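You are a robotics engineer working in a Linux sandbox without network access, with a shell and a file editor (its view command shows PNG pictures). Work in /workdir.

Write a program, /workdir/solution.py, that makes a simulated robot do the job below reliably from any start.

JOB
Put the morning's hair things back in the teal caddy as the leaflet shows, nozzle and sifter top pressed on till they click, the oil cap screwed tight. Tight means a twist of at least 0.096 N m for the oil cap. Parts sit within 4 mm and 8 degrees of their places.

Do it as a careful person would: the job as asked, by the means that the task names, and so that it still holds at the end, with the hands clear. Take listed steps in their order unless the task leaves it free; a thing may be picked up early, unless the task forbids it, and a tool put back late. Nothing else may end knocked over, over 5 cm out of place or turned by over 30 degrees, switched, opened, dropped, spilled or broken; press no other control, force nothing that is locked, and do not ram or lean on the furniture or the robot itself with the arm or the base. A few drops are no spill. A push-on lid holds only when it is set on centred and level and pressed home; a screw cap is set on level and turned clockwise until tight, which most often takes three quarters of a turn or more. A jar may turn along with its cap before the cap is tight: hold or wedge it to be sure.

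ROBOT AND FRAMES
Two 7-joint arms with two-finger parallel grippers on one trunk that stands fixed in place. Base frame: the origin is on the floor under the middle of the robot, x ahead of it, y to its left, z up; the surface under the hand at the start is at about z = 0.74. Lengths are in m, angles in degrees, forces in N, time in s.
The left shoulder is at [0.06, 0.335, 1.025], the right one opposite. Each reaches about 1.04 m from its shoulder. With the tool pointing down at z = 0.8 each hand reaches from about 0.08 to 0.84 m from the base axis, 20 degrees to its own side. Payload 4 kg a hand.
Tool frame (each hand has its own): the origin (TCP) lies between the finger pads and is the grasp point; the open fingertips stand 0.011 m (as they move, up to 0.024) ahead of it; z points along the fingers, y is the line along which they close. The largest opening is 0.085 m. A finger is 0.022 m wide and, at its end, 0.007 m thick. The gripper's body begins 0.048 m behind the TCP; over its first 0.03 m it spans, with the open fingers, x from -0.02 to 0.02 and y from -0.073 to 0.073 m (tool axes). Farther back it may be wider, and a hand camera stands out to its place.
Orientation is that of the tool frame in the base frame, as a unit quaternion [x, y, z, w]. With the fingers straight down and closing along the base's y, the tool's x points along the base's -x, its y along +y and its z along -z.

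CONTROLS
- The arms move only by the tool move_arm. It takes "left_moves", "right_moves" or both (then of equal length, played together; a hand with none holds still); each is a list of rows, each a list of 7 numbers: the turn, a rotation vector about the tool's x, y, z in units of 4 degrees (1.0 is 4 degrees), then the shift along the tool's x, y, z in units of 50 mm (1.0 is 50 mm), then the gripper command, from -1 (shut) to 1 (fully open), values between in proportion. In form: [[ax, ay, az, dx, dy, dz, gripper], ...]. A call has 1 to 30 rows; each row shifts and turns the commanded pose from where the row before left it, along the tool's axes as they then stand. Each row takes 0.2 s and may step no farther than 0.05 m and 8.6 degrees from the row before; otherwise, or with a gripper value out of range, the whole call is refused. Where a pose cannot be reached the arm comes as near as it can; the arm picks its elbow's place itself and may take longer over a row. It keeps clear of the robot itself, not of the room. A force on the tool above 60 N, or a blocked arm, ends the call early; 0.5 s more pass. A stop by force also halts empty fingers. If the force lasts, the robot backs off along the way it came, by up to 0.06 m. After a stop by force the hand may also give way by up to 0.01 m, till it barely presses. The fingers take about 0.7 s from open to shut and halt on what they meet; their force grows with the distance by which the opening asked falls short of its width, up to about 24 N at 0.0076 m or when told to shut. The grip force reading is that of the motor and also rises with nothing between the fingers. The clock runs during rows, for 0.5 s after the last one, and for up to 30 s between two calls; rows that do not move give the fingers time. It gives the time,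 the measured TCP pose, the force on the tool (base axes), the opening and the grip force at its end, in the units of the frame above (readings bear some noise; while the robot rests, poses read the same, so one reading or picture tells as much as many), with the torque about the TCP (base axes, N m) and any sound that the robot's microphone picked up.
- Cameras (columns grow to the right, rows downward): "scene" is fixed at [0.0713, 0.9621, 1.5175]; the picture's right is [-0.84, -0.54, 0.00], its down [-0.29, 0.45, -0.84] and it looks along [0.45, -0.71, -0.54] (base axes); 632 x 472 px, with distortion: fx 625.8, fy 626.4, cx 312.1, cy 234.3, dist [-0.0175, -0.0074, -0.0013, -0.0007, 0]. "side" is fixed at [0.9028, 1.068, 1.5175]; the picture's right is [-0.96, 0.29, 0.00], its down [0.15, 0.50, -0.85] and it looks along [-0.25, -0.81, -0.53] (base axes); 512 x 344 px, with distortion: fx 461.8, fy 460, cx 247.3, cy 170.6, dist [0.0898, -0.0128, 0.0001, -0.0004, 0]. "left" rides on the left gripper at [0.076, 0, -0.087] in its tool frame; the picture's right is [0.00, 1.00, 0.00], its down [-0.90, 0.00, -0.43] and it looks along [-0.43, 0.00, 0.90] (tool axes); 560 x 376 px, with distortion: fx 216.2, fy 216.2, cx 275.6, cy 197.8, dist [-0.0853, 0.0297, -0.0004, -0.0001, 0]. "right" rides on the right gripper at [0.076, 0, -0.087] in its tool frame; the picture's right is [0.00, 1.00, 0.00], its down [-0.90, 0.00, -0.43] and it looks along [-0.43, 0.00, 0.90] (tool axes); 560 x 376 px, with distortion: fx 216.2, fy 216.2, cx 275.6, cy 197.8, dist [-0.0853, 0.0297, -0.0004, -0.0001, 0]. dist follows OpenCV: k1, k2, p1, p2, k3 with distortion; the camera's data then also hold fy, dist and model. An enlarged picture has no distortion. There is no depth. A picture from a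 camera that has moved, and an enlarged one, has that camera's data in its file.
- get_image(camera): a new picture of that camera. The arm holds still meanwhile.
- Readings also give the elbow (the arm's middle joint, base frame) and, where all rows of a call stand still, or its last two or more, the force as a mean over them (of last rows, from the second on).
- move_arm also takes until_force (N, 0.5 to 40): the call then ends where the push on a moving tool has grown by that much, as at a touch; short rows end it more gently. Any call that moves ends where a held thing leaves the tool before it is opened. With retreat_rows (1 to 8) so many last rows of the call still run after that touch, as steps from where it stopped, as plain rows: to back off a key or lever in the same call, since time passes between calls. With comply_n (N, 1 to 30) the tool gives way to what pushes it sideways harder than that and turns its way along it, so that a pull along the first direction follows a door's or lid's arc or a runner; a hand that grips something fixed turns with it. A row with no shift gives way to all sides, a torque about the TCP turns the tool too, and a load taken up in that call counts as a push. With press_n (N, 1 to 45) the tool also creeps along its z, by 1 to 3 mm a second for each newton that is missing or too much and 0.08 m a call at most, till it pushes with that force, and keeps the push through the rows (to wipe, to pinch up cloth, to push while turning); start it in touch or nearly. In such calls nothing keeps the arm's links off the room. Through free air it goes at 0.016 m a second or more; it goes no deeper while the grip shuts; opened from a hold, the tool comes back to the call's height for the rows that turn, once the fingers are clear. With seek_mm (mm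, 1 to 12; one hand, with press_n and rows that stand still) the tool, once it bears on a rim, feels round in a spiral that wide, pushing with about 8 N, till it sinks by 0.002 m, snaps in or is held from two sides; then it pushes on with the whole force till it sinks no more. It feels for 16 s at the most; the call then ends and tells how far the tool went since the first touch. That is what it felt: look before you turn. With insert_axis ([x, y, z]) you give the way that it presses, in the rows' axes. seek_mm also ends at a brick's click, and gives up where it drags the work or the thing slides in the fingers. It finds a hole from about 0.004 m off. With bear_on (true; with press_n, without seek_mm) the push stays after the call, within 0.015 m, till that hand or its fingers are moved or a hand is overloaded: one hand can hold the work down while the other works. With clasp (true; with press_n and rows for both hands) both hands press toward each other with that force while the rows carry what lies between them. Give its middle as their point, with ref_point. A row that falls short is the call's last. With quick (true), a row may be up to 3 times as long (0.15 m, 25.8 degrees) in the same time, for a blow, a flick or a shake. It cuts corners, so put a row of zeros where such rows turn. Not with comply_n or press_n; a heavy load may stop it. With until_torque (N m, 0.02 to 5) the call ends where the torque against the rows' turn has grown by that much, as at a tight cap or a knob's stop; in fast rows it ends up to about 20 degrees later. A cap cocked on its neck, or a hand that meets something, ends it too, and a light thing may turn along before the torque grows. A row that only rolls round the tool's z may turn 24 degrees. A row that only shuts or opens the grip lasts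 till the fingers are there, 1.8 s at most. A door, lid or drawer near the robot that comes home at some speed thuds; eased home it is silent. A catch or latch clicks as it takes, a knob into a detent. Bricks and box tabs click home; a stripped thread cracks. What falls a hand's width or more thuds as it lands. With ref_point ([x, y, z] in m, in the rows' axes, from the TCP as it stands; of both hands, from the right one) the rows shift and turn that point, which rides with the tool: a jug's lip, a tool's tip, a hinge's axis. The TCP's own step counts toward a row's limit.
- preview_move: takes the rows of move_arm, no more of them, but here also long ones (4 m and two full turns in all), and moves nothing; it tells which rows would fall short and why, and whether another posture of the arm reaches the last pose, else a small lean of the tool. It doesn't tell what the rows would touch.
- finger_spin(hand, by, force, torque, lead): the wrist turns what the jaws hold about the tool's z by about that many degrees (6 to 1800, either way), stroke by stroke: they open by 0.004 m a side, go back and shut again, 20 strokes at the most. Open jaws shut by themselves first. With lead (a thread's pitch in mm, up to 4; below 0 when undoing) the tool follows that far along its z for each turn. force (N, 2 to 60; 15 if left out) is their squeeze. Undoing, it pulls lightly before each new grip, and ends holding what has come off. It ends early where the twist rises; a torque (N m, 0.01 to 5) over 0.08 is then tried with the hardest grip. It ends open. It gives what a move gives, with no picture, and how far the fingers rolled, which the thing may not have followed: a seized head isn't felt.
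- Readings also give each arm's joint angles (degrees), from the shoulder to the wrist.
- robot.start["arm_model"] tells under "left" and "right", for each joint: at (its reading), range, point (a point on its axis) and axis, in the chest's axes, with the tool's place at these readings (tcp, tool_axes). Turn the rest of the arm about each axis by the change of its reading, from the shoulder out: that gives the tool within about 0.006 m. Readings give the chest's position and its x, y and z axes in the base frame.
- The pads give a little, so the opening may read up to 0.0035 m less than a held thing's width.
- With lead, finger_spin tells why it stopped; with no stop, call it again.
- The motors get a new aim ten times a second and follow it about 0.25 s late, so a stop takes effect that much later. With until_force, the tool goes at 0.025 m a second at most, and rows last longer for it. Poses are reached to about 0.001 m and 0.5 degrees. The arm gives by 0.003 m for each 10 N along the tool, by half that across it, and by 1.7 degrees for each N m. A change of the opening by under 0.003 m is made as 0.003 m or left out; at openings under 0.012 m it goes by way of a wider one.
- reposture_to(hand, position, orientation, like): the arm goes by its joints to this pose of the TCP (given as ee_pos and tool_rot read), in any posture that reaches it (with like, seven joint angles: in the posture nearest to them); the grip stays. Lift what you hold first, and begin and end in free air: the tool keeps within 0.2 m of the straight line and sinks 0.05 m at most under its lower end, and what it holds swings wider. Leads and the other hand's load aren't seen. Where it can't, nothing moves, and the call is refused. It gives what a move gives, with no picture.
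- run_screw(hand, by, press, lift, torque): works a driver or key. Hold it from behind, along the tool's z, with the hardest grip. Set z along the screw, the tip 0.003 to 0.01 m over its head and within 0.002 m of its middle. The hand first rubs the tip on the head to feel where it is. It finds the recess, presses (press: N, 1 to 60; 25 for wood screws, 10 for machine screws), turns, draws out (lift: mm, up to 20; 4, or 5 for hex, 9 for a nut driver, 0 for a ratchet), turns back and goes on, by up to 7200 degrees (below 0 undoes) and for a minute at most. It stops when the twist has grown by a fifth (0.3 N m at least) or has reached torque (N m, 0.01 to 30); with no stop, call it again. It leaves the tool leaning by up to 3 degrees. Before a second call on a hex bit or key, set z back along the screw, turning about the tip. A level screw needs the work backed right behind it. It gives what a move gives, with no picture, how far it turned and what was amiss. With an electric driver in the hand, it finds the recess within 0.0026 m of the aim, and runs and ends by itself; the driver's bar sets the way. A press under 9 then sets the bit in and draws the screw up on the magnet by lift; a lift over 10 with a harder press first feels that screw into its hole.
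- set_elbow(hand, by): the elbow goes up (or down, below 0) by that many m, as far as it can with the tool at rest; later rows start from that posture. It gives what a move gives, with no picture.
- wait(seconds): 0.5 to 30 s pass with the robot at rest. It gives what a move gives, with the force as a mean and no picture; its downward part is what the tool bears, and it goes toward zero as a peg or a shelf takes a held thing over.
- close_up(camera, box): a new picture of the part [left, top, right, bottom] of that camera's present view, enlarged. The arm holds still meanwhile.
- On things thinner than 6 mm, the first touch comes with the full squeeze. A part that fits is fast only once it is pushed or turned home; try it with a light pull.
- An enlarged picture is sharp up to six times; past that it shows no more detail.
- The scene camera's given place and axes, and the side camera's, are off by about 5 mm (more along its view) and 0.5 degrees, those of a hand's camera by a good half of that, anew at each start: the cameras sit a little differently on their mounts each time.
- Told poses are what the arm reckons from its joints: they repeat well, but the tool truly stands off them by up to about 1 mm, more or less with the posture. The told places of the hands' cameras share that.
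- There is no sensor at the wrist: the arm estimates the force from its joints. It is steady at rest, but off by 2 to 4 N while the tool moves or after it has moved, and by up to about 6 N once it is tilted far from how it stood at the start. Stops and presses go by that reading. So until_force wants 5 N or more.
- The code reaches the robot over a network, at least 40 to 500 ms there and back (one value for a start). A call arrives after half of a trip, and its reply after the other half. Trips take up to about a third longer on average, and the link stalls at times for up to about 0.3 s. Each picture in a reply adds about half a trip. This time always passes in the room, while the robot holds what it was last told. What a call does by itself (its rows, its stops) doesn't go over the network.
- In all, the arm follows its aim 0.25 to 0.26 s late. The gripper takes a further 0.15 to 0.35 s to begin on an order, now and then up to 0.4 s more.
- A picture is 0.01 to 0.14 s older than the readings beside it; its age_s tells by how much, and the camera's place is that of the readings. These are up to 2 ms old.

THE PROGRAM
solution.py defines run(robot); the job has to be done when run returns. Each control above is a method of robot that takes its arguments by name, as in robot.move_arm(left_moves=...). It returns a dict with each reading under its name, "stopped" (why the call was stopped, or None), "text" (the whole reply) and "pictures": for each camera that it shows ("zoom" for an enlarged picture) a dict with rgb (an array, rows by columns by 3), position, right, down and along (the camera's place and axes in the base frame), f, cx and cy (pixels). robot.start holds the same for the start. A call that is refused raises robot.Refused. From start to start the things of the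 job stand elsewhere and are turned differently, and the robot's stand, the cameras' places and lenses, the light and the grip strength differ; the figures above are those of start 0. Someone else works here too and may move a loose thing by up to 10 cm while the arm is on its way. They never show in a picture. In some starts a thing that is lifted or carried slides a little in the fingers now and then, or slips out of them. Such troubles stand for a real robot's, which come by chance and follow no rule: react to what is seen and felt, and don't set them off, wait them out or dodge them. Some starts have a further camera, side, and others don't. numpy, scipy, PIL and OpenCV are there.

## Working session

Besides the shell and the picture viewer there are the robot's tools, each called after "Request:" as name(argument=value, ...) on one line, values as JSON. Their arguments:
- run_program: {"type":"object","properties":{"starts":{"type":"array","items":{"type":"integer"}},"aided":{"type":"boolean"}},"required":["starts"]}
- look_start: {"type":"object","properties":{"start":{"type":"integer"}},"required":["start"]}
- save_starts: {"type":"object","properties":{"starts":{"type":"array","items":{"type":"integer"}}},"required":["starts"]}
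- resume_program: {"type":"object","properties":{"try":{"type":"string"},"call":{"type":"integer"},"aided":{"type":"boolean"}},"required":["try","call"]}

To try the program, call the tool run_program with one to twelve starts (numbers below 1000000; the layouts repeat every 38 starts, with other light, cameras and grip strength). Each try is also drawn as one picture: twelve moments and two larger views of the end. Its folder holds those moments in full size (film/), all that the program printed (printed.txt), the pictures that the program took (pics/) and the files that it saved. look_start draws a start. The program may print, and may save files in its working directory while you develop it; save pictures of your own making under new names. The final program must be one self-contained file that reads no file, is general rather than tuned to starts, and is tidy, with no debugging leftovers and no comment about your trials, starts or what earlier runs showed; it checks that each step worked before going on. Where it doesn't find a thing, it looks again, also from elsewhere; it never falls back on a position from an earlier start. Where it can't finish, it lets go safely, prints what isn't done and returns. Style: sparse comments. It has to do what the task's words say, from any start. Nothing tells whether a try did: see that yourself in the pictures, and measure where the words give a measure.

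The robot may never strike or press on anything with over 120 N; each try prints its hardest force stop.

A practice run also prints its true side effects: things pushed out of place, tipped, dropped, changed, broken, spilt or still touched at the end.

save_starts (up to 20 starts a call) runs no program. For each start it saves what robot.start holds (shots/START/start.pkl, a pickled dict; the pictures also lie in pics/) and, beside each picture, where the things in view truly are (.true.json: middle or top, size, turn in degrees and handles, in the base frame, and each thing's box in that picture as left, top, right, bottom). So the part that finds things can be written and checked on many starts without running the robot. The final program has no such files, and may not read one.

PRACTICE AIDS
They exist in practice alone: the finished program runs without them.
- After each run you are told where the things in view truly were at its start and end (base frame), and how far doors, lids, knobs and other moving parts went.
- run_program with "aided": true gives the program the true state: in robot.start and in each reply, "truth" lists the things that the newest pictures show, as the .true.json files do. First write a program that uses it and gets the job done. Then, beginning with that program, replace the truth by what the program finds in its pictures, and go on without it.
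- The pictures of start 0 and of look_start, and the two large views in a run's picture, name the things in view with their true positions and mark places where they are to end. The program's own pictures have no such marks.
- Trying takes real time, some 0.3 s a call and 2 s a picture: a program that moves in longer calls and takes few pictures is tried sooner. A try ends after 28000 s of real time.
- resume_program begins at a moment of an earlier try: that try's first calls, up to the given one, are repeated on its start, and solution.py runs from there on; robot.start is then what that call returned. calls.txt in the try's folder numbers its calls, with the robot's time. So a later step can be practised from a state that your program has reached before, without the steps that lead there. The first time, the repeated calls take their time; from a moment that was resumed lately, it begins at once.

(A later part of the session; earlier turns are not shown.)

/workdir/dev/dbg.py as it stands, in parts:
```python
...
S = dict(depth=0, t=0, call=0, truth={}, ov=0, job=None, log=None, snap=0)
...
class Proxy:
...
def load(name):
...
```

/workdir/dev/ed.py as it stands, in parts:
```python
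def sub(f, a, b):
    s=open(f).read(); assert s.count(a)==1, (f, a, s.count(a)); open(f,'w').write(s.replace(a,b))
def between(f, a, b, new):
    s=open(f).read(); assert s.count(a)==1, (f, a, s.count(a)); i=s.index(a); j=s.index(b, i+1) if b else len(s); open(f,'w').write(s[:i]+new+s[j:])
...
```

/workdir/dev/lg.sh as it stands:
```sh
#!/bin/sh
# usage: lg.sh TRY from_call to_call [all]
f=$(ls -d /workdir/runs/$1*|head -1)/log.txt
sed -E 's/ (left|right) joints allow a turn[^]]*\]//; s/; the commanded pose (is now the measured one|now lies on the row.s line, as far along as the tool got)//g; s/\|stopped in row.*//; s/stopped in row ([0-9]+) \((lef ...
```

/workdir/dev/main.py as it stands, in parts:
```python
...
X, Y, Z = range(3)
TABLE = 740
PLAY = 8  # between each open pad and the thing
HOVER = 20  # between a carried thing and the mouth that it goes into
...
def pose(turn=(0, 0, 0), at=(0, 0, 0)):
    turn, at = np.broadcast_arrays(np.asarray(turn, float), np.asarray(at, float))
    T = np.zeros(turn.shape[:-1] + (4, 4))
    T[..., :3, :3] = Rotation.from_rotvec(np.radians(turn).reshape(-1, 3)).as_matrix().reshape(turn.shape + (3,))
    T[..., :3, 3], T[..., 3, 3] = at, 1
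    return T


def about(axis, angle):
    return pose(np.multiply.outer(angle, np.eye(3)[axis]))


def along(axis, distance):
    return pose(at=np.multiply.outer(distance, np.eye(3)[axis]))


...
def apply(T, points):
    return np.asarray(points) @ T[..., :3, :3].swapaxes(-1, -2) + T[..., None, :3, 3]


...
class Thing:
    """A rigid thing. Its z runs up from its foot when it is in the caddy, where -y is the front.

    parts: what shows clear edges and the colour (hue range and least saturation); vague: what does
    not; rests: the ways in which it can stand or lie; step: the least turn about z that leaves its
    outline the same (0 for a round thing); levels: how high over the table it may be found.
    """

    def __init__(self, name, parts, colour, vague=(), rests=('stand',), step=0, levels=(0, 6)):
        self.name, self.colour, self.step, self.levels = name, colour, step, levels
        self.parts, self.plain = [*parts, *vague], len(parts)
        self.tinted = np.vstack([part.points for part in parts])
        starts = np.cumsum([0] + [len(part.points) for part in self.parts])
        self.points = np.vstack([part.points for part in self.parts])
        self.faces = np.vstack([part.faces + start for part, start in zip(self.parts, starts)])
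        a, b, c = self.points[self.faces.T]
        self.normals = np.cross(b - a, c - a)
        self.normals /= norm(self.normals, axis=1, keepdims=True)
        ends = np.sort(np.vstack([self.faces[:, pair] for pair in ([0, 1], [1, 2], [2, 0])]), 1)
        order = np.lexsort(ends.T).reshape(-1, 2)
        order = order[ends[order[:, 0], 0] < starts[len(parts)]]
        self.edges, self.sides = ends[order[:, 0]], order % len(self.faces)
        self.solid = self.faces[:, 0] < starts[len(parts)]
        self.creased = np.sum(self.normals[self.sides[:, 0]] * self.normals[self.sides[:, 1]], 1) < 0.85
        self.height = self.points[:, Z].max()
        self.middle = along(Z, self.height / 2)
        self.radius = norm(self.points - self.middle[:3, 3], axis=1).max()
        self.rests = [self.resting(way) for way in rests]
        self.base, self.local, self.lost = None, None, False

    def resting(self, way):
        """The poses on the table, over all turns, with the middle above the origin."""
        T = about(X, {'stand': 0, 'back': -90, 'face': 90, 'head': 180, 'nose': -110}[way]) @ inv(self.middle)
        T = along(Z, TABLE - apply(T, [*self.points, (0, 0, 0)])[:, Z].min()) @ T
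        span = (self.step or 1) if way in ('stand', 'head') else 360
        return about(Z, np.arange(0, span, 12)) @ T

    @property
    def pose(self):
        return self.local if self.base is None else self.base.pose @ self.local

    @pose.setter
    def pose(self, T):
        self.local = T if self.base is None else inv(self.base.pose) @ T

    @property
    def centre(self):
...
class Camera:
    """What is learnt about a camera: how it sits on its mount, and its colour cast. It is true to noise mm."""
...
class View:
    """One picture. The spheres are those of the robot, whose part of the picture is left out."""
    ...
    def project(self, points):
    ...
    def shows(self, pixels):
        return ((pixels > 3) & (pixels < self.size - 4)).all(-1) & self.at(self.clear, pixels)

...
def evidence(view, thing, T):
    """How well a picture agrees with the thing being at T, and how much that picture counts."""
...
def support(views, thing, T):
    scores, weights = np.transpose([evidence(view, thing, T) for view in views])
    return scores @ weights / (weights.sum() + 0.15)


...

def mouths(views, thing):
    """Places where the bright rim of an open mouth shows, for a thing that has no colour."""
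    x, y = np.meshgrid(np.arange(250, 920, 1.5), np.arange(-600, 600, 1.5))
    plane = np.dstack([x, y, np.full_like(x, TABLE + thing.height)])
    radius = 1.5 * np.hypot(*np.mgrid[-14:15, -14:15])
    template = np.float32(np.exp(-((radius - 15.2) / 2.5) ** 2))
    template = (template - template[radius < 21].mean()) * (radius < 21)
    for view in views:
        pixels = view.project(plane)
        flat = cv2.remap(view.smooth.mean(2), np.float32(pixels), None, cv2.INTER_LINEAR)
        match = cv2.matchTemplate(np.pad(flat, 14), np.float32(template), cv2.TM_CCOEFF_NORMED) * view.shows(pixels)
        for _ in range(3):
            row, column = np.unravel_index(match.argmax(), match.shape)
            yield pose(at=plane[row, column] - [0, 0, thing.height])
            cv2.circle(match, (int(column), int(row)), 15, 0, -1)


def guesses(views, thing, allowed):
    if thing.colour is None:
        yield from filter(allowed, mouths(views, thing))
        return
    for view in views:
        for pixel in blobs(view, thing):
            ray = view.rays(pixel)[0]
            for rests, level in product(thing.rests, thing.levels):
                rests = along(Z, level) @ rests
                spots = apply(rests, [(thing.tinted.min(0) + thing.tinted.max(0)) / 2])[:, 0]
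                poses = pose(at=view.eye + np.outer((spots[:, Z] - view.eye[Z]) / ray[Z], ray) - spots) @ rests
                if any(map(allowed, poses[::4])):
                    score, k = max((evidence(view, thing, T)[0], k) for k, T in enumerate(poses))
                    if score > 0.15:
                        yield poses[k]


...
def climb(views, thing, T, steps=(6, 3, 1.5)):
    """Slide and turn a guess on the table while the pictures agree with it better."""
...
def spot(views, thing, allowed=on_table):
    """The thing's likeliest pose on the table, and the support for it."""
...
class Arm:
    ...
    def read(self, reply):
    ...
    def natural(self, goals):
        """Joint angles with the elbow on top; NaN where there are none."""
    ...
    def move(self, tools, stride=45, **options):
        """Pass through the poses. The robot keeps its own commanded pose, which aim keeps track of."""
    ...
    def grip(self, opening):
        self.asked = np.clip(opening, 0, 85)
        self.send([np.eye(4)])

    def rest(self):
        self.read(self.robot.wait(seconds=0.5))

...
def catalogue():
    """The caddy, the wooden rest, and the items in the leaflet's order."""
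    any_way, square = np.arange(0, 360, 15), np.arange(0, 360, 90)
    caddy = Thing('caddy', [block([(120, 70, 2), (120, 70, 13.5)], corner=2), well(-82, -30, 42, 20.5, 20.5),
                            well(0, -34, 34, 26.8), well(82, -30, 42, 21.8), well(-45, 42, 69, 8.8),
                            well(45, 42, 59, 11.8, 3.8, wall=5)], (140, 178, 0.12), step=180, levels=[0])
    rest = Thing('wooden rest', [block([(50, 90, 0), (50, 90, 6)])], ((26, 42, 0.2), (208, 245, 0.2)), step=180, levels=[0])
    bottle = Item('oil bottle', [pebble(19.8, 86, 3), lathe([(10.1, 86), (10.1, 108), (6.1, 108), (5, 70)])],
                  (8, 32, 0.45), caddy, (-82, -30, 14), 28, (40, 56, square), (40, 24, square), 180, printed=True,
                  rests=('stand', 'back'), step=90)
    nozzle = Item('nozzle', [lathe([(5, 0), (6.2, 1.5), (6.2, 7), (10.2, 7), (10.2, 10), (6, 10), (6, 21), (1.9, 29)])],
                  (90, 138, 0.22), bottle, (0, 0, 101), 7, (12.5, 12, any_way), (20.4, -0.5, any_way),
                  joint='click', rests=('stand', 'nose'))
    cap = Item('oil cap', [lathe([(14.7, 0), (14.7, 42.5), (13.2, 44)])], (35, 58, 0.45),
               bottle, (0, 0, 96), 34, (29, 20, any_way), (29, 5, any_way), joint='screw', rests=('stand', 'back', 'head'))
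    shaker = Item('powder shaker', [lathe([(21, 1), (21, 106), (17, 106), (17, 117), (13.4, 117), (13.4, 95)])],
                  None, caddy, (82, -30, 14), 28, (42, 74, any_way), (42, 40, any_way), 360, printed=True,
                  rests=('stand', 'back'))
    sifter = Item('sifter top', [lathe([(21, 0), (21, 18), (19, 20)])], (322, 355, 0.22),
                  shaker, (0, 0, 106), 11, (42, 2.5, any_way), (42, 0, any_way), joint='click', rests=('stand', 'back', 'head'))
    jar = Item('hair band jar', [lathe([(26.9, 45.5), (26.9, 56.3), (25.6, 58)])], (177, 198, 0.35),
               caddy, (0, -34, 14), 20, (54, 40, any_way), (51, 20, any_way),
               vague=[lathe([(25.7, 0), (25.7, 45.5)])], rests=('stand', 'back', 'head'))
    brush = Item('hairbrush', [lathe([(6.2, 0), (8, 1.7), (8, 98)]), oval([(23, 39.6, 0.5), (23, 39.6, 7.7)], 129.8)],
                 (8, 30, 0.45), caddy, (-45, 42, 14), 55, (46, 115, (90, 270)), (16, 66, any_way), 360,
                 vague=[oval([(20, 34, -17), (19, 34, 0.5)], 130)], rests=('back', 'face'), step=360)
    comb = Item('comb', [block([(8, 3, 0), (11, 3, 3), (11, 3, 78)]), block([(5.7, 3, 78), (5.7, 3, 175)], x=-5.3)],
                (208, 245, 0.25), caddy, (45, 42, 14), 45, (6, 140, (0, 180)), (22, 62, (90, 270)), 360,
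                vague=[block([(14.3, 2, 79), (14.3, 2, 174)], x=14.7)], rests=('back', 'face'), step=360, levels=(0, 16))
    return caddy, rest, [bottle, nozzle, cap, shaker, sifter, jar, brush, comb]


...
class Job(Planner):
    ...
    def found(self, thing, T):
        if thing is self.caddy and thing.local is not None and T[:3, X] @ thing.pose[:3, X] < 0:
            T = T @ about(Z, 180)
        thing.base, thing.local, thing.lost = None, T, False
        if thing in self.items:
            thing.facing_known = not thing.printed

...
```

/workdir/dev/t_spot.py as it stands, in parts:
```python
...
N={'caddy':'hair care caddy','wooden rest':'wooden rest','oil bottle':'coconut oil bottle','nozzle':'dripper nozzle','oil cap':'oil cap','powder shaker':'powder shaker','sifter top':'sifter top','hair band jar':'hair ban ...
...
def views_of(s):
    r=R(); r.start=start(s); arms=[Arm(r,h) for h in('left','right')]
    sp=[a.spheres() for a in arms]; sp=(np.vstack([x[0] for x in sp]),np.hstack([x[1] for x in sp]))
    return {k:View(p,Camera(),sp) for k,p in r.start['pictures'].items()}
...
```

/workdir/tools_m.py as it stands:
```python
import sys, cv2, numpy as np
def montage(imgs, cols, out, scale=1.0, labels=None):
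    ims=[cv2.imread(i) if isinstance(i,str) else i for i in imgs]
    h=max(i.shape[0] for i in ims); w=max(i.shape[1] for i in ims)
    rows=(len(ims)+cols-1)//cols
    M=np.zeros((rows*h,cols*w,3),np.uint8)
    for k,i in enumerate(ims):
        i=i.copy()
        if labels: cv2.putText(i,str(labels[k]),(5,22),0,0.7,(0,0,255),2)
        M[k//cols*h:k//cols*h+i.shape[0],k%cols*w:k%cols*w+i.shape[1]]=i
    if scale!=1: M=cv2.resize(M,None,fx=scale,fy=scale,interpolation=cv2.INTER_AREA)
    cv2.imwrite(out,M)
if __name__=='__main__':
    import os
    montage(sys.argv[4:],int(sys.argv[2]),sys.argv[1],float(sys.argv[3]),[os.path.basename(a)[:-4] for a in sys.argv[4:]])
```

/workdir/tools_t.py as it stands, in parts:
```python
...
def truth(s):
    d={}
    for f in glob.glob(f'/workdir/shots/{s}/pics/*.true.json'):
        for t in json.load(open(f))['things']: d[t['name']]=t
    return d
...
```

View /tmp/m.png

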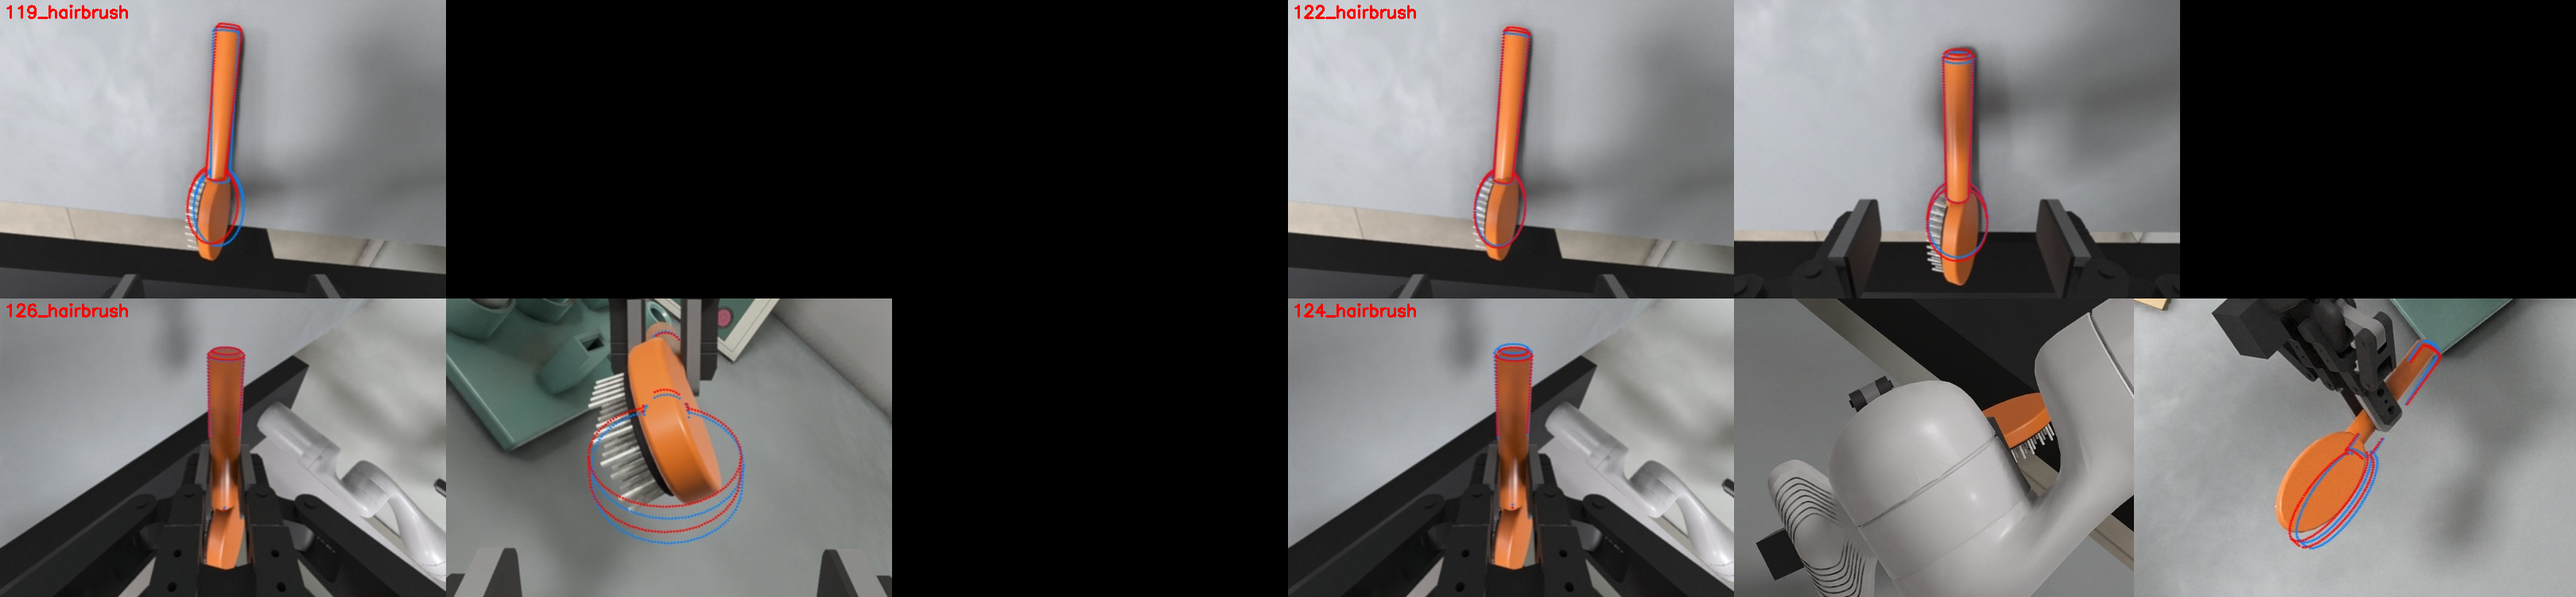

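```bash
cd /workdir/runs; ls; grep -c "left the tool" */log.txt; ls 017_start19; grep -h "left the tool" */log.txt | cut -c1-200; tail -5 017_start19/calls.txt
```

```text
003_start0
004_start0
005_start0
006_start0
007_start2
008_start31
009_start31
010_start31
011_start31
012_start31
013_start31
014_start31
015_start31
016_start0
016_start1
016_start2
016_start4
017_start11
017_start19
017_start2
017_start5
012_start31/log.txt:0
013_start31/log.txt:0
014_start31/log.txt:0
015_start31/log.txt:1
016_start0/log.txt:0
016_start1/log.txt:0
016_start2/log.txt:0
016_start4/log.txt:0
017_start11/log.txt:0
017_start19/log.txt:2
017_start2/log.txt:0
017_start5/log.txt:0
calls.txt
film
film.png
log.txt
ov
pics
printed.txt
snap
solution.py
 408.8 c271          > move_arm left_moves=3 -> [502.6 443.9 798.5] o=0.0 F=[-0.3  0.2  1.5] Tz=-0.06 q=[ -3  38  17 105 -17  38  40] STOP stopped in row 3 (left hand): the held thing left the tool; t
 443.4 c276            > move_arm right_moves=26 -> [ 701.3 -164.7 1007. ] o=0.7 F=[1.4 2.7 0.4] Tz=-0.12 q=[ 14  58  -1  20   1 103  70] STOP stopped in row 15 (right hand): the held thing left the t
 609.2 c374            > move_arm left_moves=30 -> [394.8  58.7 890.7] o=0.0 F=[ 0.9 -0.5  1.7] Tz=-0.26 q=[ 12  44  13 111 -66  77 -84] STOP stopped in row 30 (left hand): the held thing left the too
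479 813.5 s move_arm
480 815.0 s move_arm
481 818.6 s move_arm
482 820.3 s set_elbow
483 821.2 s move_arm
```

```bash
cd /workdir; cat > solution.py <<'EOF'
import sys
sys.path[:0] = ['/workdir/dev', '/workdir']
import dbg
from dbg import *
def run(robot):
    p = Proxy(robot); job = Job(p)
    arms = job.arms
    for name, h in (('coconut oil bottle', 108), ('powder shaker', 117)):
        c = 1000 * np.array(S['truth'][name]['centre'])
        arm = arms[int(c[1] < 0)]
        T = lambda x, y, z: pose(at=(x, y, z)) @ about(Y, 180)
        arm.move([T(c[0], c[1], 1000)]); arm.asked = 70
        arm.move([T(c[0], c[1], 740 + h - 30)], 20); arm.grip(0)
        arm.move([along(Z, 60) @ arm.aim], 20)
        arm.move([about(Z, 0) @ arm.aim @ about(Y, 25)], 20)
        arm.grip(85); arm.rest(); arm.move([T(c[0], c[1], 1050)]); arm.rest()
        r = robot.get_image(camera=arm.name); print(name, c, arm.heard)
    robot.wait(seconds=10)
EOF
```

```text
(no output)
```

Request:
run_program(starts=[0], aided=true)

```text
start 0: the program ran to its end; ended at 43 s after 21 calls; force stops 0; side effects: none; picture: runs/018_start0/film.png
truly, at the start (base frame, m): hair care caddy middle [0.627, 0.087, 0.774], turned 102.0 degrees; coconut oil bottle middle [0.769, 0.115, 0.794], turned 74.0 degrees; powder shaker middle [0.601, -0.155, 0.798], turned 78.0 degrees; hair band jar middle [0.74, -0.357, 0.769], turned 13.0 degrees; small hairbrush middle [0.7, -0.231, 0.752], turned -85.0 degrees; wide-tooth comb middle [0.691, 0.378, 0.759], turned -81.0 degrees; dripper nozzle middle [0.623, 0.27, 0.754], turned 124.0 degrees; oil cap middle [0.427, 0.232, 0.762], turned 159.0 degrees; sifter top middle [0.522, -0.184, 0.75], turned 13.0 degrees; wooden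 rest middle [0.694, 0.355, 0.748], turned -81.0 degrees; medium heated roller middle [0.638, 0.51, 0.771], turned 90.0 degrees
truly, at the end (base frame, m): hair care caddy middle [0.627, 0.087, 0.774], turned 102.0 degrees; coconut oil bottle middle [0.772, 0.117, 0.794], turned 72.0 degrees; powder shaker middle [0.641, -0.154, 0.761], turned 91.0 degrees; hair band jar middle [0.74, -0.357, 0.769], turned 13.0 degrees; small hairbrush middle [0.7, -0.231, 0.752], turned -85.0 degrees; wide-tooth comb middle [0.691, 0.378, 0.759], turned -81.0 degrees; dripper nozzle middle [0.623, 0.27, 0.754], turned 124.0 degrees; oil cap middle [0.427, 0.232, 0.762], turned 159.0 degrees; sifter top middle [0.522, -0.184, 0.75], turned 13.0 degrees; caddy leaflet middle [0.978, -0.001, 0.873], turned -90.0 degrees; wooden rest middle [0.694, 0.355, 0.748], turned -81.0 degrees; heater lead middle [0.731, 0.475, 0.743]; small heated roller middle [0.778, 0.51, 0.771], turned 90.0 degrees; large heated roller middle [0.708, 0.51, 0.771], turned 90.0 degrees; medium heated roller middle [0.638, 0.51, 0.771], turned 90.0 degrees
coconut oil bottle [769. 115. 794.] 
powder shaker [ 601. -155.  798.]
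```

```bash
cd /workdir; ls runs/018_start0/pics runs/018_start0/film | head -40; python tools_m.py /tmp/m.png 2 1.0 runs/018_start0/pics/*.png
```

```text
runs/018_start0/film:
00_0s.png
01_6s.png
02_6s.png
03_12s.png
04_19s.png
05_19s.png
06_24s.png
07_24s.png
08_30s.png
09_43s.png
10_43s.png
11_43s.png

runs/018_start0/pics:
000_left.json
000_left.png
000_right.json
000_right.png
000_scene.json
000_scene.png
000_side.json
000_side.png
012_left.json
012_left.png
025_right.json
025_right.png
```

View /tmp/m.png

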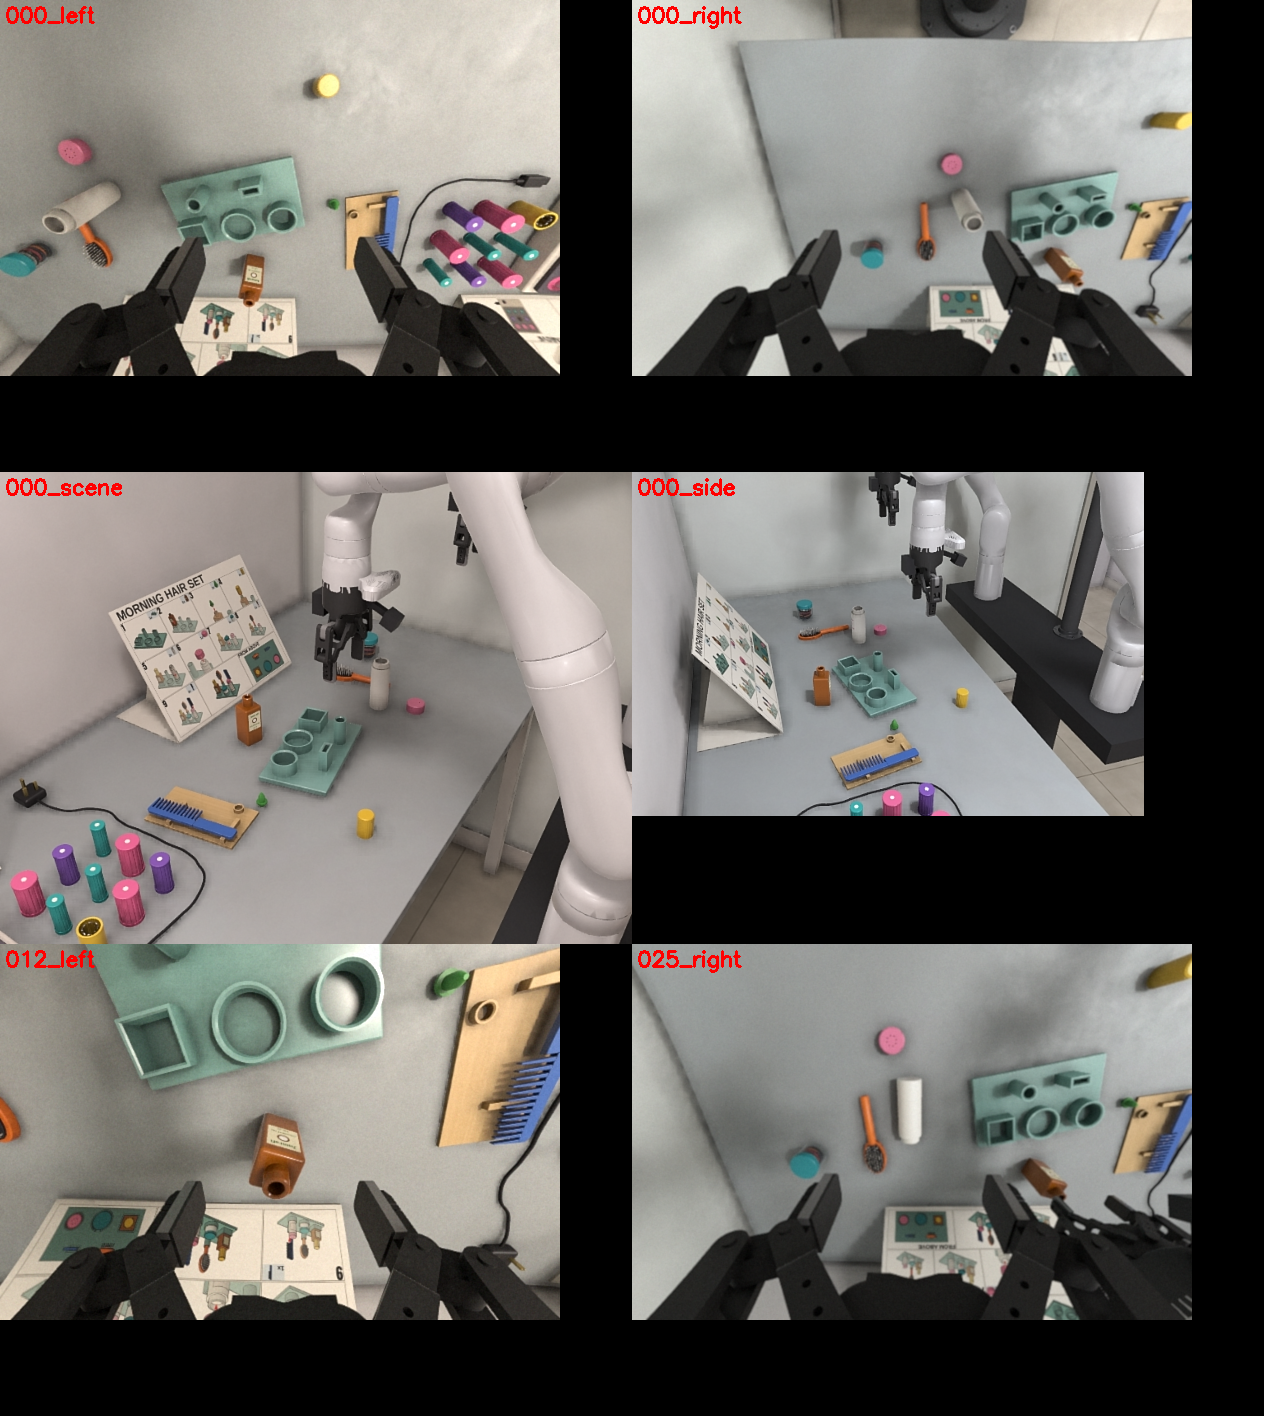

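```bash
cd /workdir; grep -n "insert\|put " runs/017_start5/log.txt | cut -c1-110 | head -12; a=$(grep "put oil cap" runs/017_start5/log.txt | head -1 | awk '{print substr($2,2)}'); sh dev/lg.sh 017_start5 $((a+12)) $((a+36)) all | grep -v "close_up\|get_image" | cut -c1-260 | head -60
```

```text
138:  76.6 c41     put oil bottle 
196: 118.9 c59         insert left 180 
248: 144.9 c77     = put None cpu 5.1 [oil bottle at [648.5 -79.1 808. ] err [-0.5 -1.1 -0. ] yaw_err 0.0 tilt
249: 144.9 c77     put nozzle 
287: 163.3 c88         insert left 285 
317: 199.1 c100          > move_arm left_moves=10 press_n=26 insert_axis=[-0.11, -0.01, 0.99] seek_mm=3 -> [64
328: 202.2 c103    = put None cpu 3.7 [nozzle at [648.4 -78.6 869.4] err [-0.6  0.4  0.4] yaw_err 0.0 tilt 0.0
329: 202.2 c103    put oil cap 
367: 221.4 c114        insert left 345 
397: 255.6 c126          > move_arm left_moves=10 press_n=10 insert_axis=[-0.13, 0.0, 0.99] seek_mm=3 -> [649.
406: 258.9 c128        insert left 345 
438: 291.2 c142          > move_arm left_moves=10 press_n=10 insert_axis=[-0.14, -0.0, 0.99] seek_mm=3 -> [649
c115 > left=16 -> [644.4 -77.7 949.9] o=29.2 F=[0.6 0. -1.6] Tz=-0.12 q=[34 58 -9 30 10 84 -21] 
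c115 = drive None [oil cap at [646.4 -78.4 926.6] err [0.4 -0.4 0.6] yaw_err 0.0 tilt 0.1/0]
c116 > left=1 -> [646. -77.8 948.5] o=29.2 F=[-0.2 0. -1.3] Tz=-0.07 q=[34 59 -9 30 10 84 -21] 
c117 measure_seat oil cap View 035_measure_seat
c117 fit caddy moved [0.4 0.3 -0.2] [-0. -0. 0.1] match [0.81] 049_caddy
c117 fit oil bottle moved [0.2 0. 0.1] [0.5 -0.2 -0.8] match [0.77] 050_oil_bottle
c117 = measure_seat None [caddy at [732.2 -53.3 775.3] err [0.2 -0.3 1.3] yaw_err 0.1 tilt 0.1/0] [oil bottle at [649. -78.9 807.8] err [0. 0.1 -0.2] yaw_err 0.1 tilt 0.2/0 age 0]
c117 measure_held left View 036_measure_held
c119 fit oil cap moved [-2.5 -0.8 -0.7] [-0.5 0.1 0. ] match [0.68, 0.92, 1.0] 051_oil_cap
c119 fit oil cap moved [-2.5 -0.8 -0.7] [-0.6 0. 0. ] match [0.68, 0.91, 1.0] 052_oil_cap
c119 = measure_held None [oil cap at [646.8 -78.5 924.9] err [-0.2 -0.5 -0.1] yaw_err 0.0 tilt 0.7/0]
c120 > left=1 -> [648.5 -78. 938.3] o=29.2 F=[-0.5 -0.4 -0.4] Tz=0.01 q=[34 59 -8 31 11 83 -21] 
c121 measure_seat oil cap View 037_measure_seat
c121 fit caddy moved [-0.2 -0.1 0. ] [-0. -0. 0.] match [0.82] 053_caddy
c121 fit oil bottle moved [0.1 -0.2 0. ] [-0.4 0.1 0.5] match [0.79] 054_oil_bottle
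c121 = measure_seat None [caddy at [732. -53.3 775.3] err [0. -0.3 1.3] yaw_err 0.1 tilt 0.1/0] [oil bottle at [649. -79.2 807.9] err [-0. -0.2 -0.1] yaw_err 0.6 tilt 0.6/0 age 0]
c121 measure_held left View 038_measure_held
c123 fit oil cap moved [-0. 0.2 -0.4] [0.2 -0.5 -0.1] match [0.75, 0.97, 1.0] 055_oil_cap
c123 fit oil cap moved [0. 0.2 -0.4] [0.2 -0.6 -0.1] match [0.77, 0.96, 1.0] 056_oil_cap
c123 = measure_held None [oil cap at [649.2 -78.6 914.3] err [-0.8 -0.6 -0.7] yaw_err 0.0 tilt 0.9/1]
c124 > left=1 -> [649.4 -78.3 934.3] o=29.2 F=[0.1 0. -0.2] Tz=-0.05 q=[34 60 -9 29 10 84 -21] 
c125 > left=7 until_force=7 -> [650.2 -78.2 910.2] o=29.2 F=[-0.3 -0.8 -0.5] Tz=-0.02 q=[34 61 -8 33 10 80 -21] STOP r7 touch
c126 > left=10 press_n=10 insert_axis=[-0.13, 0.0, 0.99] seek_mm=3 -> [649.3 -78.9 910. ] o=29.2 F=[0.3 -0.6 6.4] Tz=0.01 q=[34 60 -8 34 10 79 -22] |the left tool went since the first touch: [-0.0009,
c127 > left=3 until_force=10 -> [647.9 -78.5 906.4] o=29.2 F=[0. 0.5 -2.1] Tz=0.02 q=[34 60 -8 35 10 78 -21] STOP r3 touch
c128 > left=3 -> [647.3 -79.1 952.2] o=29.2 F=[0.7 -0.1 -2.5] Tz=-0.09 q=[34 60 -8 26 9 87 -20] 
c128 raised Trouble the oil cap did not go in
c128 recover 
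c128 advance oil cap 
c128 choose_seat left oil cap 039_choose_seat
c128 = choose_seat 345
c128 insert left 345 
c128 drive left [649.6 -78.5 950.3] None 
c129 > left=1 -> [650. -78.5 951.7] o=29.2 F=[0.3 -0.2 -2.1] Tz=-0.12 q=[34 60 -8 25 9 87 -20] 
c129 = drive None [oil cap at [649.3 -78.7 927.3] err [-1.7 -0.7 -1.7] yaw_err 0.0 tilt 0.1/1]
c130 measure_seat oil cap View 040_measure_seat
c130 fit caddy moved [-0. 0.1 -0.1] [-0. 0. 0.1] match [0.82] 057_caddy
c130 fit oil bottle moved [0.1 0.1 0. ] [-0.2 -0. -0.1] match [0.36] 058_oil_bottle
c130 = measure_seat None [caddy at [732. -53.2 775.2] err [0. -0.2 1.2] yaw_err 0.2 tilt 0.1/0] [oil bottle at [649.2 -79.1 807.8] err [-0.8 -1.1 -56.2] yaw_err 0.6 tilt 0.8/1 age 0]
c130 measure_held left View 041_measure_held
c132 fit oil cap moved [0.1 -0.1 0.6] [-0.2 0.5 0. ] match [0.67, 0.89, 1.0] 059_oil_cap
c132 fit oil cap moved [0.1 -0.1 0.6] [-0.3 0.5 0. ] match [0.66, 0.92, 1.0] 060_oil_cap
c132 = measure_held None [oil cap at [650.5 -79. 928.4] err [-0.5 0. -0.6] yaw_err 0.0 tilt 0.4/1]
c133 > left=1 -> [649. -77.8 940. ] o=29.2 F=[0.1 0.5 -1.1] Tz=-0.18 q=[34 60 -7 29 10 84 -21] 
c134 > left=1 -> [649.2 -78. 938.1] o=29.2 F=[-0.5 1.2 -2. ] Tz=-0.06 q=[34 60 -7 29 10 84 -21] 
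c135 measure_seat oil cap View 042_measure_seat
c135 fit caddy moved [-0.1 -0. -0.2] [-0. 0. -0.] match [0.82] 061_caddy
c135 fit oil bottle moved [0.6 0.2 -0. ] [-0.2 0.5 -0.1] match [0.47] 062_oil_bottle
c135 = measure_seat None [caddy at [731.9 -53.3 775. ] err [-0.1 -0.3 1. ] yaw_err 0.1 tilt 0.1/0] [oil bottle at [649.6 -79. 807.6] err [-0.4 -2. -42.4] yaw_err -0.5 tilt 1.1/1 age 0]
c135 measure_held left View 043_measure_held
c137 fit oil cap moved [0.2 0. 0.2] [0.1 -0.1 -0.1] match [0.7, 0.89, 1.0] 063_oil_cap
c137 fit oil cap moved [0.2 0.1 0.2] [0.1 -0.1 -0.1] match [0.71, 0.89, 1.0] 064_oil_cap
c137 = measure_held None [oil cap at [650.3 -78.5 914.4] err [-0.7 -0.5 -0.6] yaw_err 0.0 tilt 0.3/1]
c138 > left=1 -> [650.5 -77.3 933.7] o=29.2 F=[0.2 -0.2 -1.3] Tz=-0.13 q=[34 60 -8 29 9 84 -20] 
c139 > left=1 -> [650.4 -77.4 933.9] o=29.2 F=[0.6 -0.3 -1.5] Tz=-0.14 q=[34 60 -8 29 9 84 -20] 
```

```bash
cd /workdir; cat dev/ed.py; cat build.sh; PYTHONPATH=dev python - <<'EOF'
import dbg, glob
from dbg import *
job,a=load(sorted(glob.glob('runs/017_start19/snap/*choose_pick*'))[0])
for arm in job.arms:
  for s in [(220,340,1100),(300,340,1200),(320,340,1200),(340,340,1200),(330,340,1150),(330,400,1200)]:
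    print(arm.name,s,arm.natural(pose((0,180,0),np.array(s)*[1,arm.side,1])))
EOF
```

```text
def sub(f, a, b):
    s=open(f).read(); assert s.count(a)==1, (f, a, s.count(a)); open(f,'w').write(s.replace(a,b))
def between(f, a, b, new):
    s=open(f).read(); assert s.count(a)==1, (f, a, s.count(a)); i=s.index(a); j=s.index(b, i+1) if b else len(s); open(f,'w').write(s[:i]+new+s[j:])
A,B,C,D,E,F=['/workdir/src/'+n for n in ('a_geometry.py','b_vision.py','c_arm.py','d_things.py','e_plan.py','f_job.py')]
cat /workdir/src/[a-z]_*.py > /workdir/dev/main.pyTraceback (most recent call last):
  File "<stdin>", line 1, in <module>
  File "/workdir/dev/dbg.py", line 4, in <module>
    import numpy as np, cv2
ModuleNotFoundError: No module named 'cv2'
```

```bash
cd /workdir; echo $PYTHONPATH; PYTHONPATH=dev:$PYTHONPATH python - <<'EOF'
import dbg, glob
from dbg import *
job,a=load(sorted(glob.glob('runs/017_start19/snap/*choose_pick*'))[0])
for arm in job.arms:
  for s in [(220,340,1100),(300,340,1200),(320,340,1200),(340,340,1200),(330,340,1150),(330,400,1200)]:
    print(arm.name,s,arm.natural(pose((0,180,0),np.array(s)*[1,arm.side,1])))
EOF
```

```text
left (220, 340, 1100) [  -4.   -21.5    0.   112.7   -0.    88.8 -176. ]
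left (300, 340, 1200) [  -2.7   -9.1    0.    86.3   -0.   102.7 -177.3]
left (320, 340, 1200) [  -2.5   -6.4    0.    84.2   -0.   102.2 -177.5]
left (340, 340, 1200) [  -2.3   -3.7    0.    81.8   -0.   101.9 -177.7]
left (330, 340, 1150) [  -2.4   -6.     0.    93.    -0.    93.  -177.6]
left (330, 400, 1200) [ -14.8   -3.9    0.    82.    -0.   101.9 -165.2]
right (220, 340, 1100) [  -4.1  -21.5    0.   112.7   -0.    88.8 -175.9]
right (300, 340, 1200) [  -2.7   -9.1    0.    86.4   -0.   102.7 -177.3]
right (320, 340, 1200) [  -2.5   -6.4    0.    84.2   -0.   102.2 -177.5]
right (340, 340, 1200) [  -2.3   -3.7    0.    81.8   -0.   101.9 -177.7]
right (330, 340, 1150) [  -2.4   -6.     0.    93.    -0.    93.  -177.6]
right (330, 400, 1200) [ -14.8   -3.9    0.    82.    -0.   101.9 -165.2]
```

```bash
cd /workdir; PYTHONPATH=dev:$PYTHONPATH python - <<'EOF'
from ed import *
# rests
sub(A,'''    not; rests: the ways in which it can stand or lie; step: the least turn about z that leaves its
    outline the same (0 for a round thing); levels: how high over the table it may be found.''',
'''    not; rests: the tilt and the turn about z of each way in which it can stand or lie; step: the least
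    turn about z that leaves its outline the same (0 if it is round); levels: how high it may be found.''')
sub(A,"rests=('stand',), step=0","rests=(STAND,), step=0")
sub(A,"self.resting(way) for way in rests","self.resting(*way) for way in rests")
between(A,"    def resting(self, way):","    @property\n    def pose",'''    def resting(self, tilt, spin):
        """The poses on the table, over all headings, with the middle above the origin."""
        T = about(X, -tilt) @ about(Z, spin) @ inv(self.middle)
        T = along(Z, TABLE - apply(T, [*self.points, (0, 0, 0)])[:, Z].min()) @ T
        return about(Z, np.arange(0, 360 if tilt % 180 else self.step or 1, 12)) @ T

''')
sub(A,"TABLE = 740\n","STAND, LIE, UPSIDE_DOWN = (0, 0), (90, 0), (180, 0)\nTABLE = 740\n")
s=open(D).read()
s=s.replace("rests=('stand', 'back', 'head')","rests=(STAND, LIE, UPSIDE_DOWN)").replace("rests=('stand', 'back')","rests=(STAND, LIE)").replace("rests=('stand', 'nose')","rests=(STAND, (110, 0))")
s=s.replace("rests=('back', 'face'), step=360)","rests=(LIE, (85, 180), (83, 90), (83, 270)), step=360)").replace("rests=('back', 'face'), step=360, levels","rests=(LIE, (90, 180)), step=360, levels")
open(D,'w').write(s)

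# pale thing lying
between(B,"def mouths(views, thing):","def guesses",'''def pale_spots(views, thing):
    """Poses for a thing with no colour: where the bright rim of its mouth shows, or its bright flank."""
    x, y = np.meshgrid(np.arange(250, 920, 1.5), np.arange(-600, 600, 1.5))
    u, v = 1.5 * np.mgrid[-46:47, -46:47][::-1]
    radius = np.hypot(u, v)
    patterns = [[(thing.rests[0][0], np.exp(-((radius - 15.2) / 2.5) ** 2), radius < 21)], []]
    for T in about(Z, np.arange(0, 180, 6)) @ thing.rests[1][0]:
        lengthwise, across = np.abs(u * T[X, Z] + v * T[Y, Z]), np.abs(u * T[Y, Z] - v * T[X, Z])
        patterns[1].append((T, (lengthwise < 55) & (across < 19), (lengthwise < 63) & (across < 28)))
    for view, family in product(views, patterns):
        pixels = view.project(np.dstack([x, y, np.full_like(x, apply(family[0][0], thing.points)[:, Z].max())]))
        flat = cv2.remap(view.smooth.mean(2), np.float32(pixels), None, cv2.INTER_LINEAR)
        matches = view.shows(pixels) * np.array([correlate(flat, bright, window) for _, bright, window in family])
        best = matches.max(0)
        for _ in range(3):
            row, column = np.unravel_index(best.argmax(), best.shape)
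            T = family[matches[:, row, column].argmax()][0]
            yield from pose(at=(x[row, column], y[row, column], 0)) @ about(Z, [0, 180][:len(family)]) @ T
            cv2.circle(best, (int(column), int(row)), 15, 0, -1)


''')
sub(B,"filter(allowed, mouths(views, thing))","filter(allowed, pale_spots(views, thing))")
sub(B,"def pale_spots(views, thing):",'''def correlate(image, pattern, window):
    """How alike the image is to the pattern within the window, around each pixel."""
    window = np.float32(window / window.sum())
    pattern = pattern - np.sum(pattern * window)
    mean, square, product_ = (cv2.filter2D(values, -1, np.float32(kernel)) for values, kernel in (
        (image, window), (image ** 2, window), (image, pattern * window)))
    return product_ / np.sqrt((np.abs(square - mean ** 2) + 0.002) * np.sum(pattern ** 2 * window))


def pale_spots(views, thing):''')
EOF
sh build.sh; ls dev; grep -n "def \|^for\|^if" dev/survey_test.py 2>/dev/null | head
```

```text
__pycache__
dbg.py
ed.py
ex.py
fit_caddy.py
fit_parts.py
fit_shape.py
geo.py
kin.py
lg.sh
main.py
solution_dbg.py
sv.sh
t_meas.py
t_spot.py
```

```bash
cd /workdir; PYTHONPATH=dev:$PYTHONPATH python - <<'EOF'
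from ed import *
sub(B,"np.arange(250, 920, 1.5), np.arange(-600, 600, 1.5)","np.arange(250, 920, 2.0), np.arange(-600, 600, 2.0)")
sub(B,"1.5 * np.mgrid[-46:47, -46:47][::-1]","2 * np.mgrid[-34:35, -34:35][::-1]")
sub(B,"about(Z, np.arange(0, 180, 6))","about(Z, np.arange(0, 180, 9))")
sub(B,"int(row)), 15, 0, -1)","int(row)), 12, 0, -1)")
EOF
sh build.sh; cat dev/t_spot.py
```

```text
import sys,time; sys.path[:0]=['/workdir/dev','/workdir']
from main import *
from tools_t import *
N={'caddy':'hair care caddy','wooden rest':'wooden rest','oil bottle':'coconut oil bottle','nozzle':'dripper nozzle','oil cap':'oil cap','powder shaker':'powder shaker','sifter top':'sifter top','hair band jar':'hair band jar','hairbrush':'small hairbrush','comb':'wide-tooth comb'}
class R: pass
def views_of(s):
    r=R(); r.start=start(s); arms=[Arm(r,h) for h in('left','right')]
    sp=[a.spheres() for a in arms]; sp=(np.vstack([x[0] for x in sp]),np.hstack([x[1] for x in sp]))
    return {k:View(p,Camera(),sp) for k,p in r.start['pictures'].items()}
if __name__=='__main__':
  for s in map(int,sys.argv[1:]):
    V=views_of(s); t=truth(s); caddy,rest,items=catalogue(); t0=time.time(); o=[]
    for th in [caddy,rest]+items:
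        sc,T=spot(list(V.values()),th); tr=t.get(N[th.name])
        if T is None or tr is None: o.append('  %-12s'%('--' if T is None else '?%.2f'%sc)); continue
        c=apply(T,[(th.points.min(0)+th.points.max(0))/2])[0]; e=norm(c[:2]-np.array(tr['centre'][:2])*1000)
        ye=wrap(np.degrees(np.arctan2(T[1,0],T[0,0]))-tr['yaw'],th.step) if th.step else 0
        bad=e>14 or abs(ye)>14 or abs(angle_between(T[:3,2],np.array([0,0,1.]))-tr['tilt'])>20
        o.append('%s%.2f %3.0f %3.0f '%('*' if bad else ' ',sc,e,ye))
    print('%2d'%s,''.join(o),'%.1fs'%(time.time()-t0),flush=True)
```

```bash
cd /workdir; cat tools_t.py; sed -i 's/Camera()/Camera(0.3)/' dev/t_spot.py; cat > /tmp/ts.py <<'EOF'
import sys; sys.path[:0]=['/workdir/dev']
from t_spot import *
import json
o=[]
for s in range(38):
    V=views_of(s); t=truth(s); caddy,rest,items=catalogue(); t0=time.time(); th=items[3]
    sc,T=spot(list(V.values()),th); tr=t.get(N[th.name])
    c=apply(T,[(th.points.min(0)+th.points.max(0))/2])[0]; e=norm(c[:2]-np.array(tr['centre'][:2])*1000)
    o.append('%d:%s%.2f e%.0f%s %.1fs'%(s,'*' if e>14 else '',sc,e,' lying' if T[2,2]<.5 else '',time.time()-t0))
print(' | '.join(o))
p=json.load(open('runs/018_start0/pics/025_right.json')); p['rgb']=cv2.imread('runs/018_start0/pics/025_right.png')[...,::-1].copy()
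v=View(p,Camera(.15),(np.zeros((1,3)),np.ones(1)))
sc,T=spot([v],th); print(sc,(T@th.middle).round(1))
EOF
python /tmp/ts.py
```

```text
import json,glob,pickle,numpy as np
def truth(s):
    d={}
    for f in glob.glob(f'/workdir/shots/{s}/pics/*.true.json'):
        for t in json.load(open(f))['things']: d[t['name']]=t
    return d
def start(s): return pickle.load(open(f'/workdir/shots/{s}/start.pkl','rb'))
0:0.69 e3 3.6s | 1:0.55 e2 3.6s | 2:0.54 e8 3.5s | 3:*0.42 e195 4.0s | 4:0.62 e3 4.0s | 5:0.56 e4 5.3s | 6:0.53 e4 5.8s | 7:0.56 e1 5.4s | 8:0.60 e6 4.8s | 9:0.59 e5 5.7s | 10:*0.53 e17 5.2s | 11:0.64 e4 5.2s | 12:0.58 e14 4.2s | 13:0.70 e12 5.2s | 14:0.48 e4 5.2s | 15:0.56 e4 5.2s | 16:0.74 e7 5.7s | 17:0.63 e5 4.7s | 18:0.47 e2 5.9s | 19:0.55 e4 5.8s | 20:0.64 e6 4.9s | 21:0.61 e3 5.9s | 22:0.52 e4 5.0s | 23:0.54 e9 5.1s | 24:0.61 e4 3.9s | 25:*0.55 e19 4.9s | 26:0.61 e3 5.9s | 27:0.65 e4 6.4s | 28:0.72 e4 5.2s | 29:0.72 e9 5.2s | 30:*0.37 e434 6.0s | 31:*0.29 e199 6.1s | 32:0.62 e12 5.2s | 33:0.62 e1 4.9s | 34:0.71 e2 5.9s | 35:0.52 e4 4.9s | 36:0.47 e2 6.2s | 37:0.68 e9 3.9s
0.7842575313367001 [[   0.     0.     1.   639. ]
 [  -1.     0.     0.  -151.5]
 [   0.    -1.     0.   761. ]
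 [   0.     0.     0.     1. ]]
```

```bash
cd /workdir; cat > /tmp/ts2.py <<'EOF'
import sys; sys.path[:0]=['/workdir/dev']
from t_spot import *
np.set_printoptions(precision=2,suppress=True)
for s in (3,30,31,10,25):
    V=views_of(s); t=truth(s); caddy,rest,items=catalogue(); th=items[3]; vs=list(V.values())
    tr=t.get(N[th.name]); c=np.array(tr['centre'])*1000; T0=pose(at=(c[0],c[1],740))
    G=[(support(vs,th,T),norm((T@th.middle)[:2,3]-c[:2]),T[2,2]) for T in pale_spots(vs,th)]
    G.sort(reverse=True)
    print(s,c,'true',round(support(vs,th,T0),2),round(climb(vs,th,T0)[0],2),[np.round(evidence(v,th,T0),2).tolist() for v in vs]); print('  top',np.array(G[:5]).tolist().__repr__()[:0],np.array(G[:5]).ravel()); print('  near',np.array([g for g in G if g[1]<20]).ravel())
EOF
python /tmp/ts2.py
```

```text
3 [349.  49. 798.] true 0.16 0.33 [[-0.06, 0.59], [0.18, 0.51], [0.18, 0.69], [0.82, 0.2]]
  top  [  0.35   5.83   1.     0.29  17.72   1.     0.29 203.65   1.     0.28
 536.95   0.     0.28 189.93   1.  ]
  near [ 0.35  5.83  1.    0.29 17.72  1.    0.1   9.49  0.    0.06 19.03  0.
  0.05  9.49  0.    0.02 19.03  0.  ]
30 [ 684. -273.  798.] true 0.27 0.78 [[0.29, 0.33], [0, 0], [0.37, 0.39], [0, 0]]
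  top  [  0.35 249.61   0.     0.32 249.61   0.     0.3  276.74   0.     0.28
  26.25   0.     0.27 434.63   1.  ]
  near [ 0.23 18.79  0.    0.16 18.79  0.    0.14  4.12  0.    0.11  6.4   0.
  0.09  4.12  0.    0.03  6.4   0.  ]
31 [604. -28. 798.] true 0.41 0.54 [[0.51, 0.45], [0.37, 0.18], [0.47, 0.07], [0.59, 0.11]]
  top  [  0.31 356.88   0.     0.29 230.84   0.     0.29 230.84   0.     0.27
 199.62   0.     0.27 604.27   0.  ]
  near [ 0.12 14.14  0.    0.11  6.32  0.    0.09  6.32  0.    0.04 14.14  0.  ]
10 [ 683. -136.  798.] true 0.38 0.53 [[0.37, 0.47], [0.55, 0.39], [0, 0], [0, 0]]
  top  [  0.47  20.02   1.     0.44   2.24   1.     0.37 424.38   0.     0.33
 236.5    1.     0.29  47.42   0.  ]
  near [ 0.44  2.24  1.    0.15 13.6   1.    0.12 18.25  0.    0.11 18.25  0.  ]
25 [ 741. -128.  798.] true 0.39 0.57 [[0.39, 0.45], [0.59, 0.36], [0, 0], [0.34, 0.24]]
  top  [  0.55  18.68   1.     0.52   9.85   1.     0.29 433.76   0.     0.27
 742.78   1.     0.24  28.23   0.  ]
  near [ 0.55 18.68  1.    0.52  9.85  1.    0.18 18.03  0.    0.16 11.7   0.
  0.09 18.03  0.    0.09 11.7   0.  ]
```

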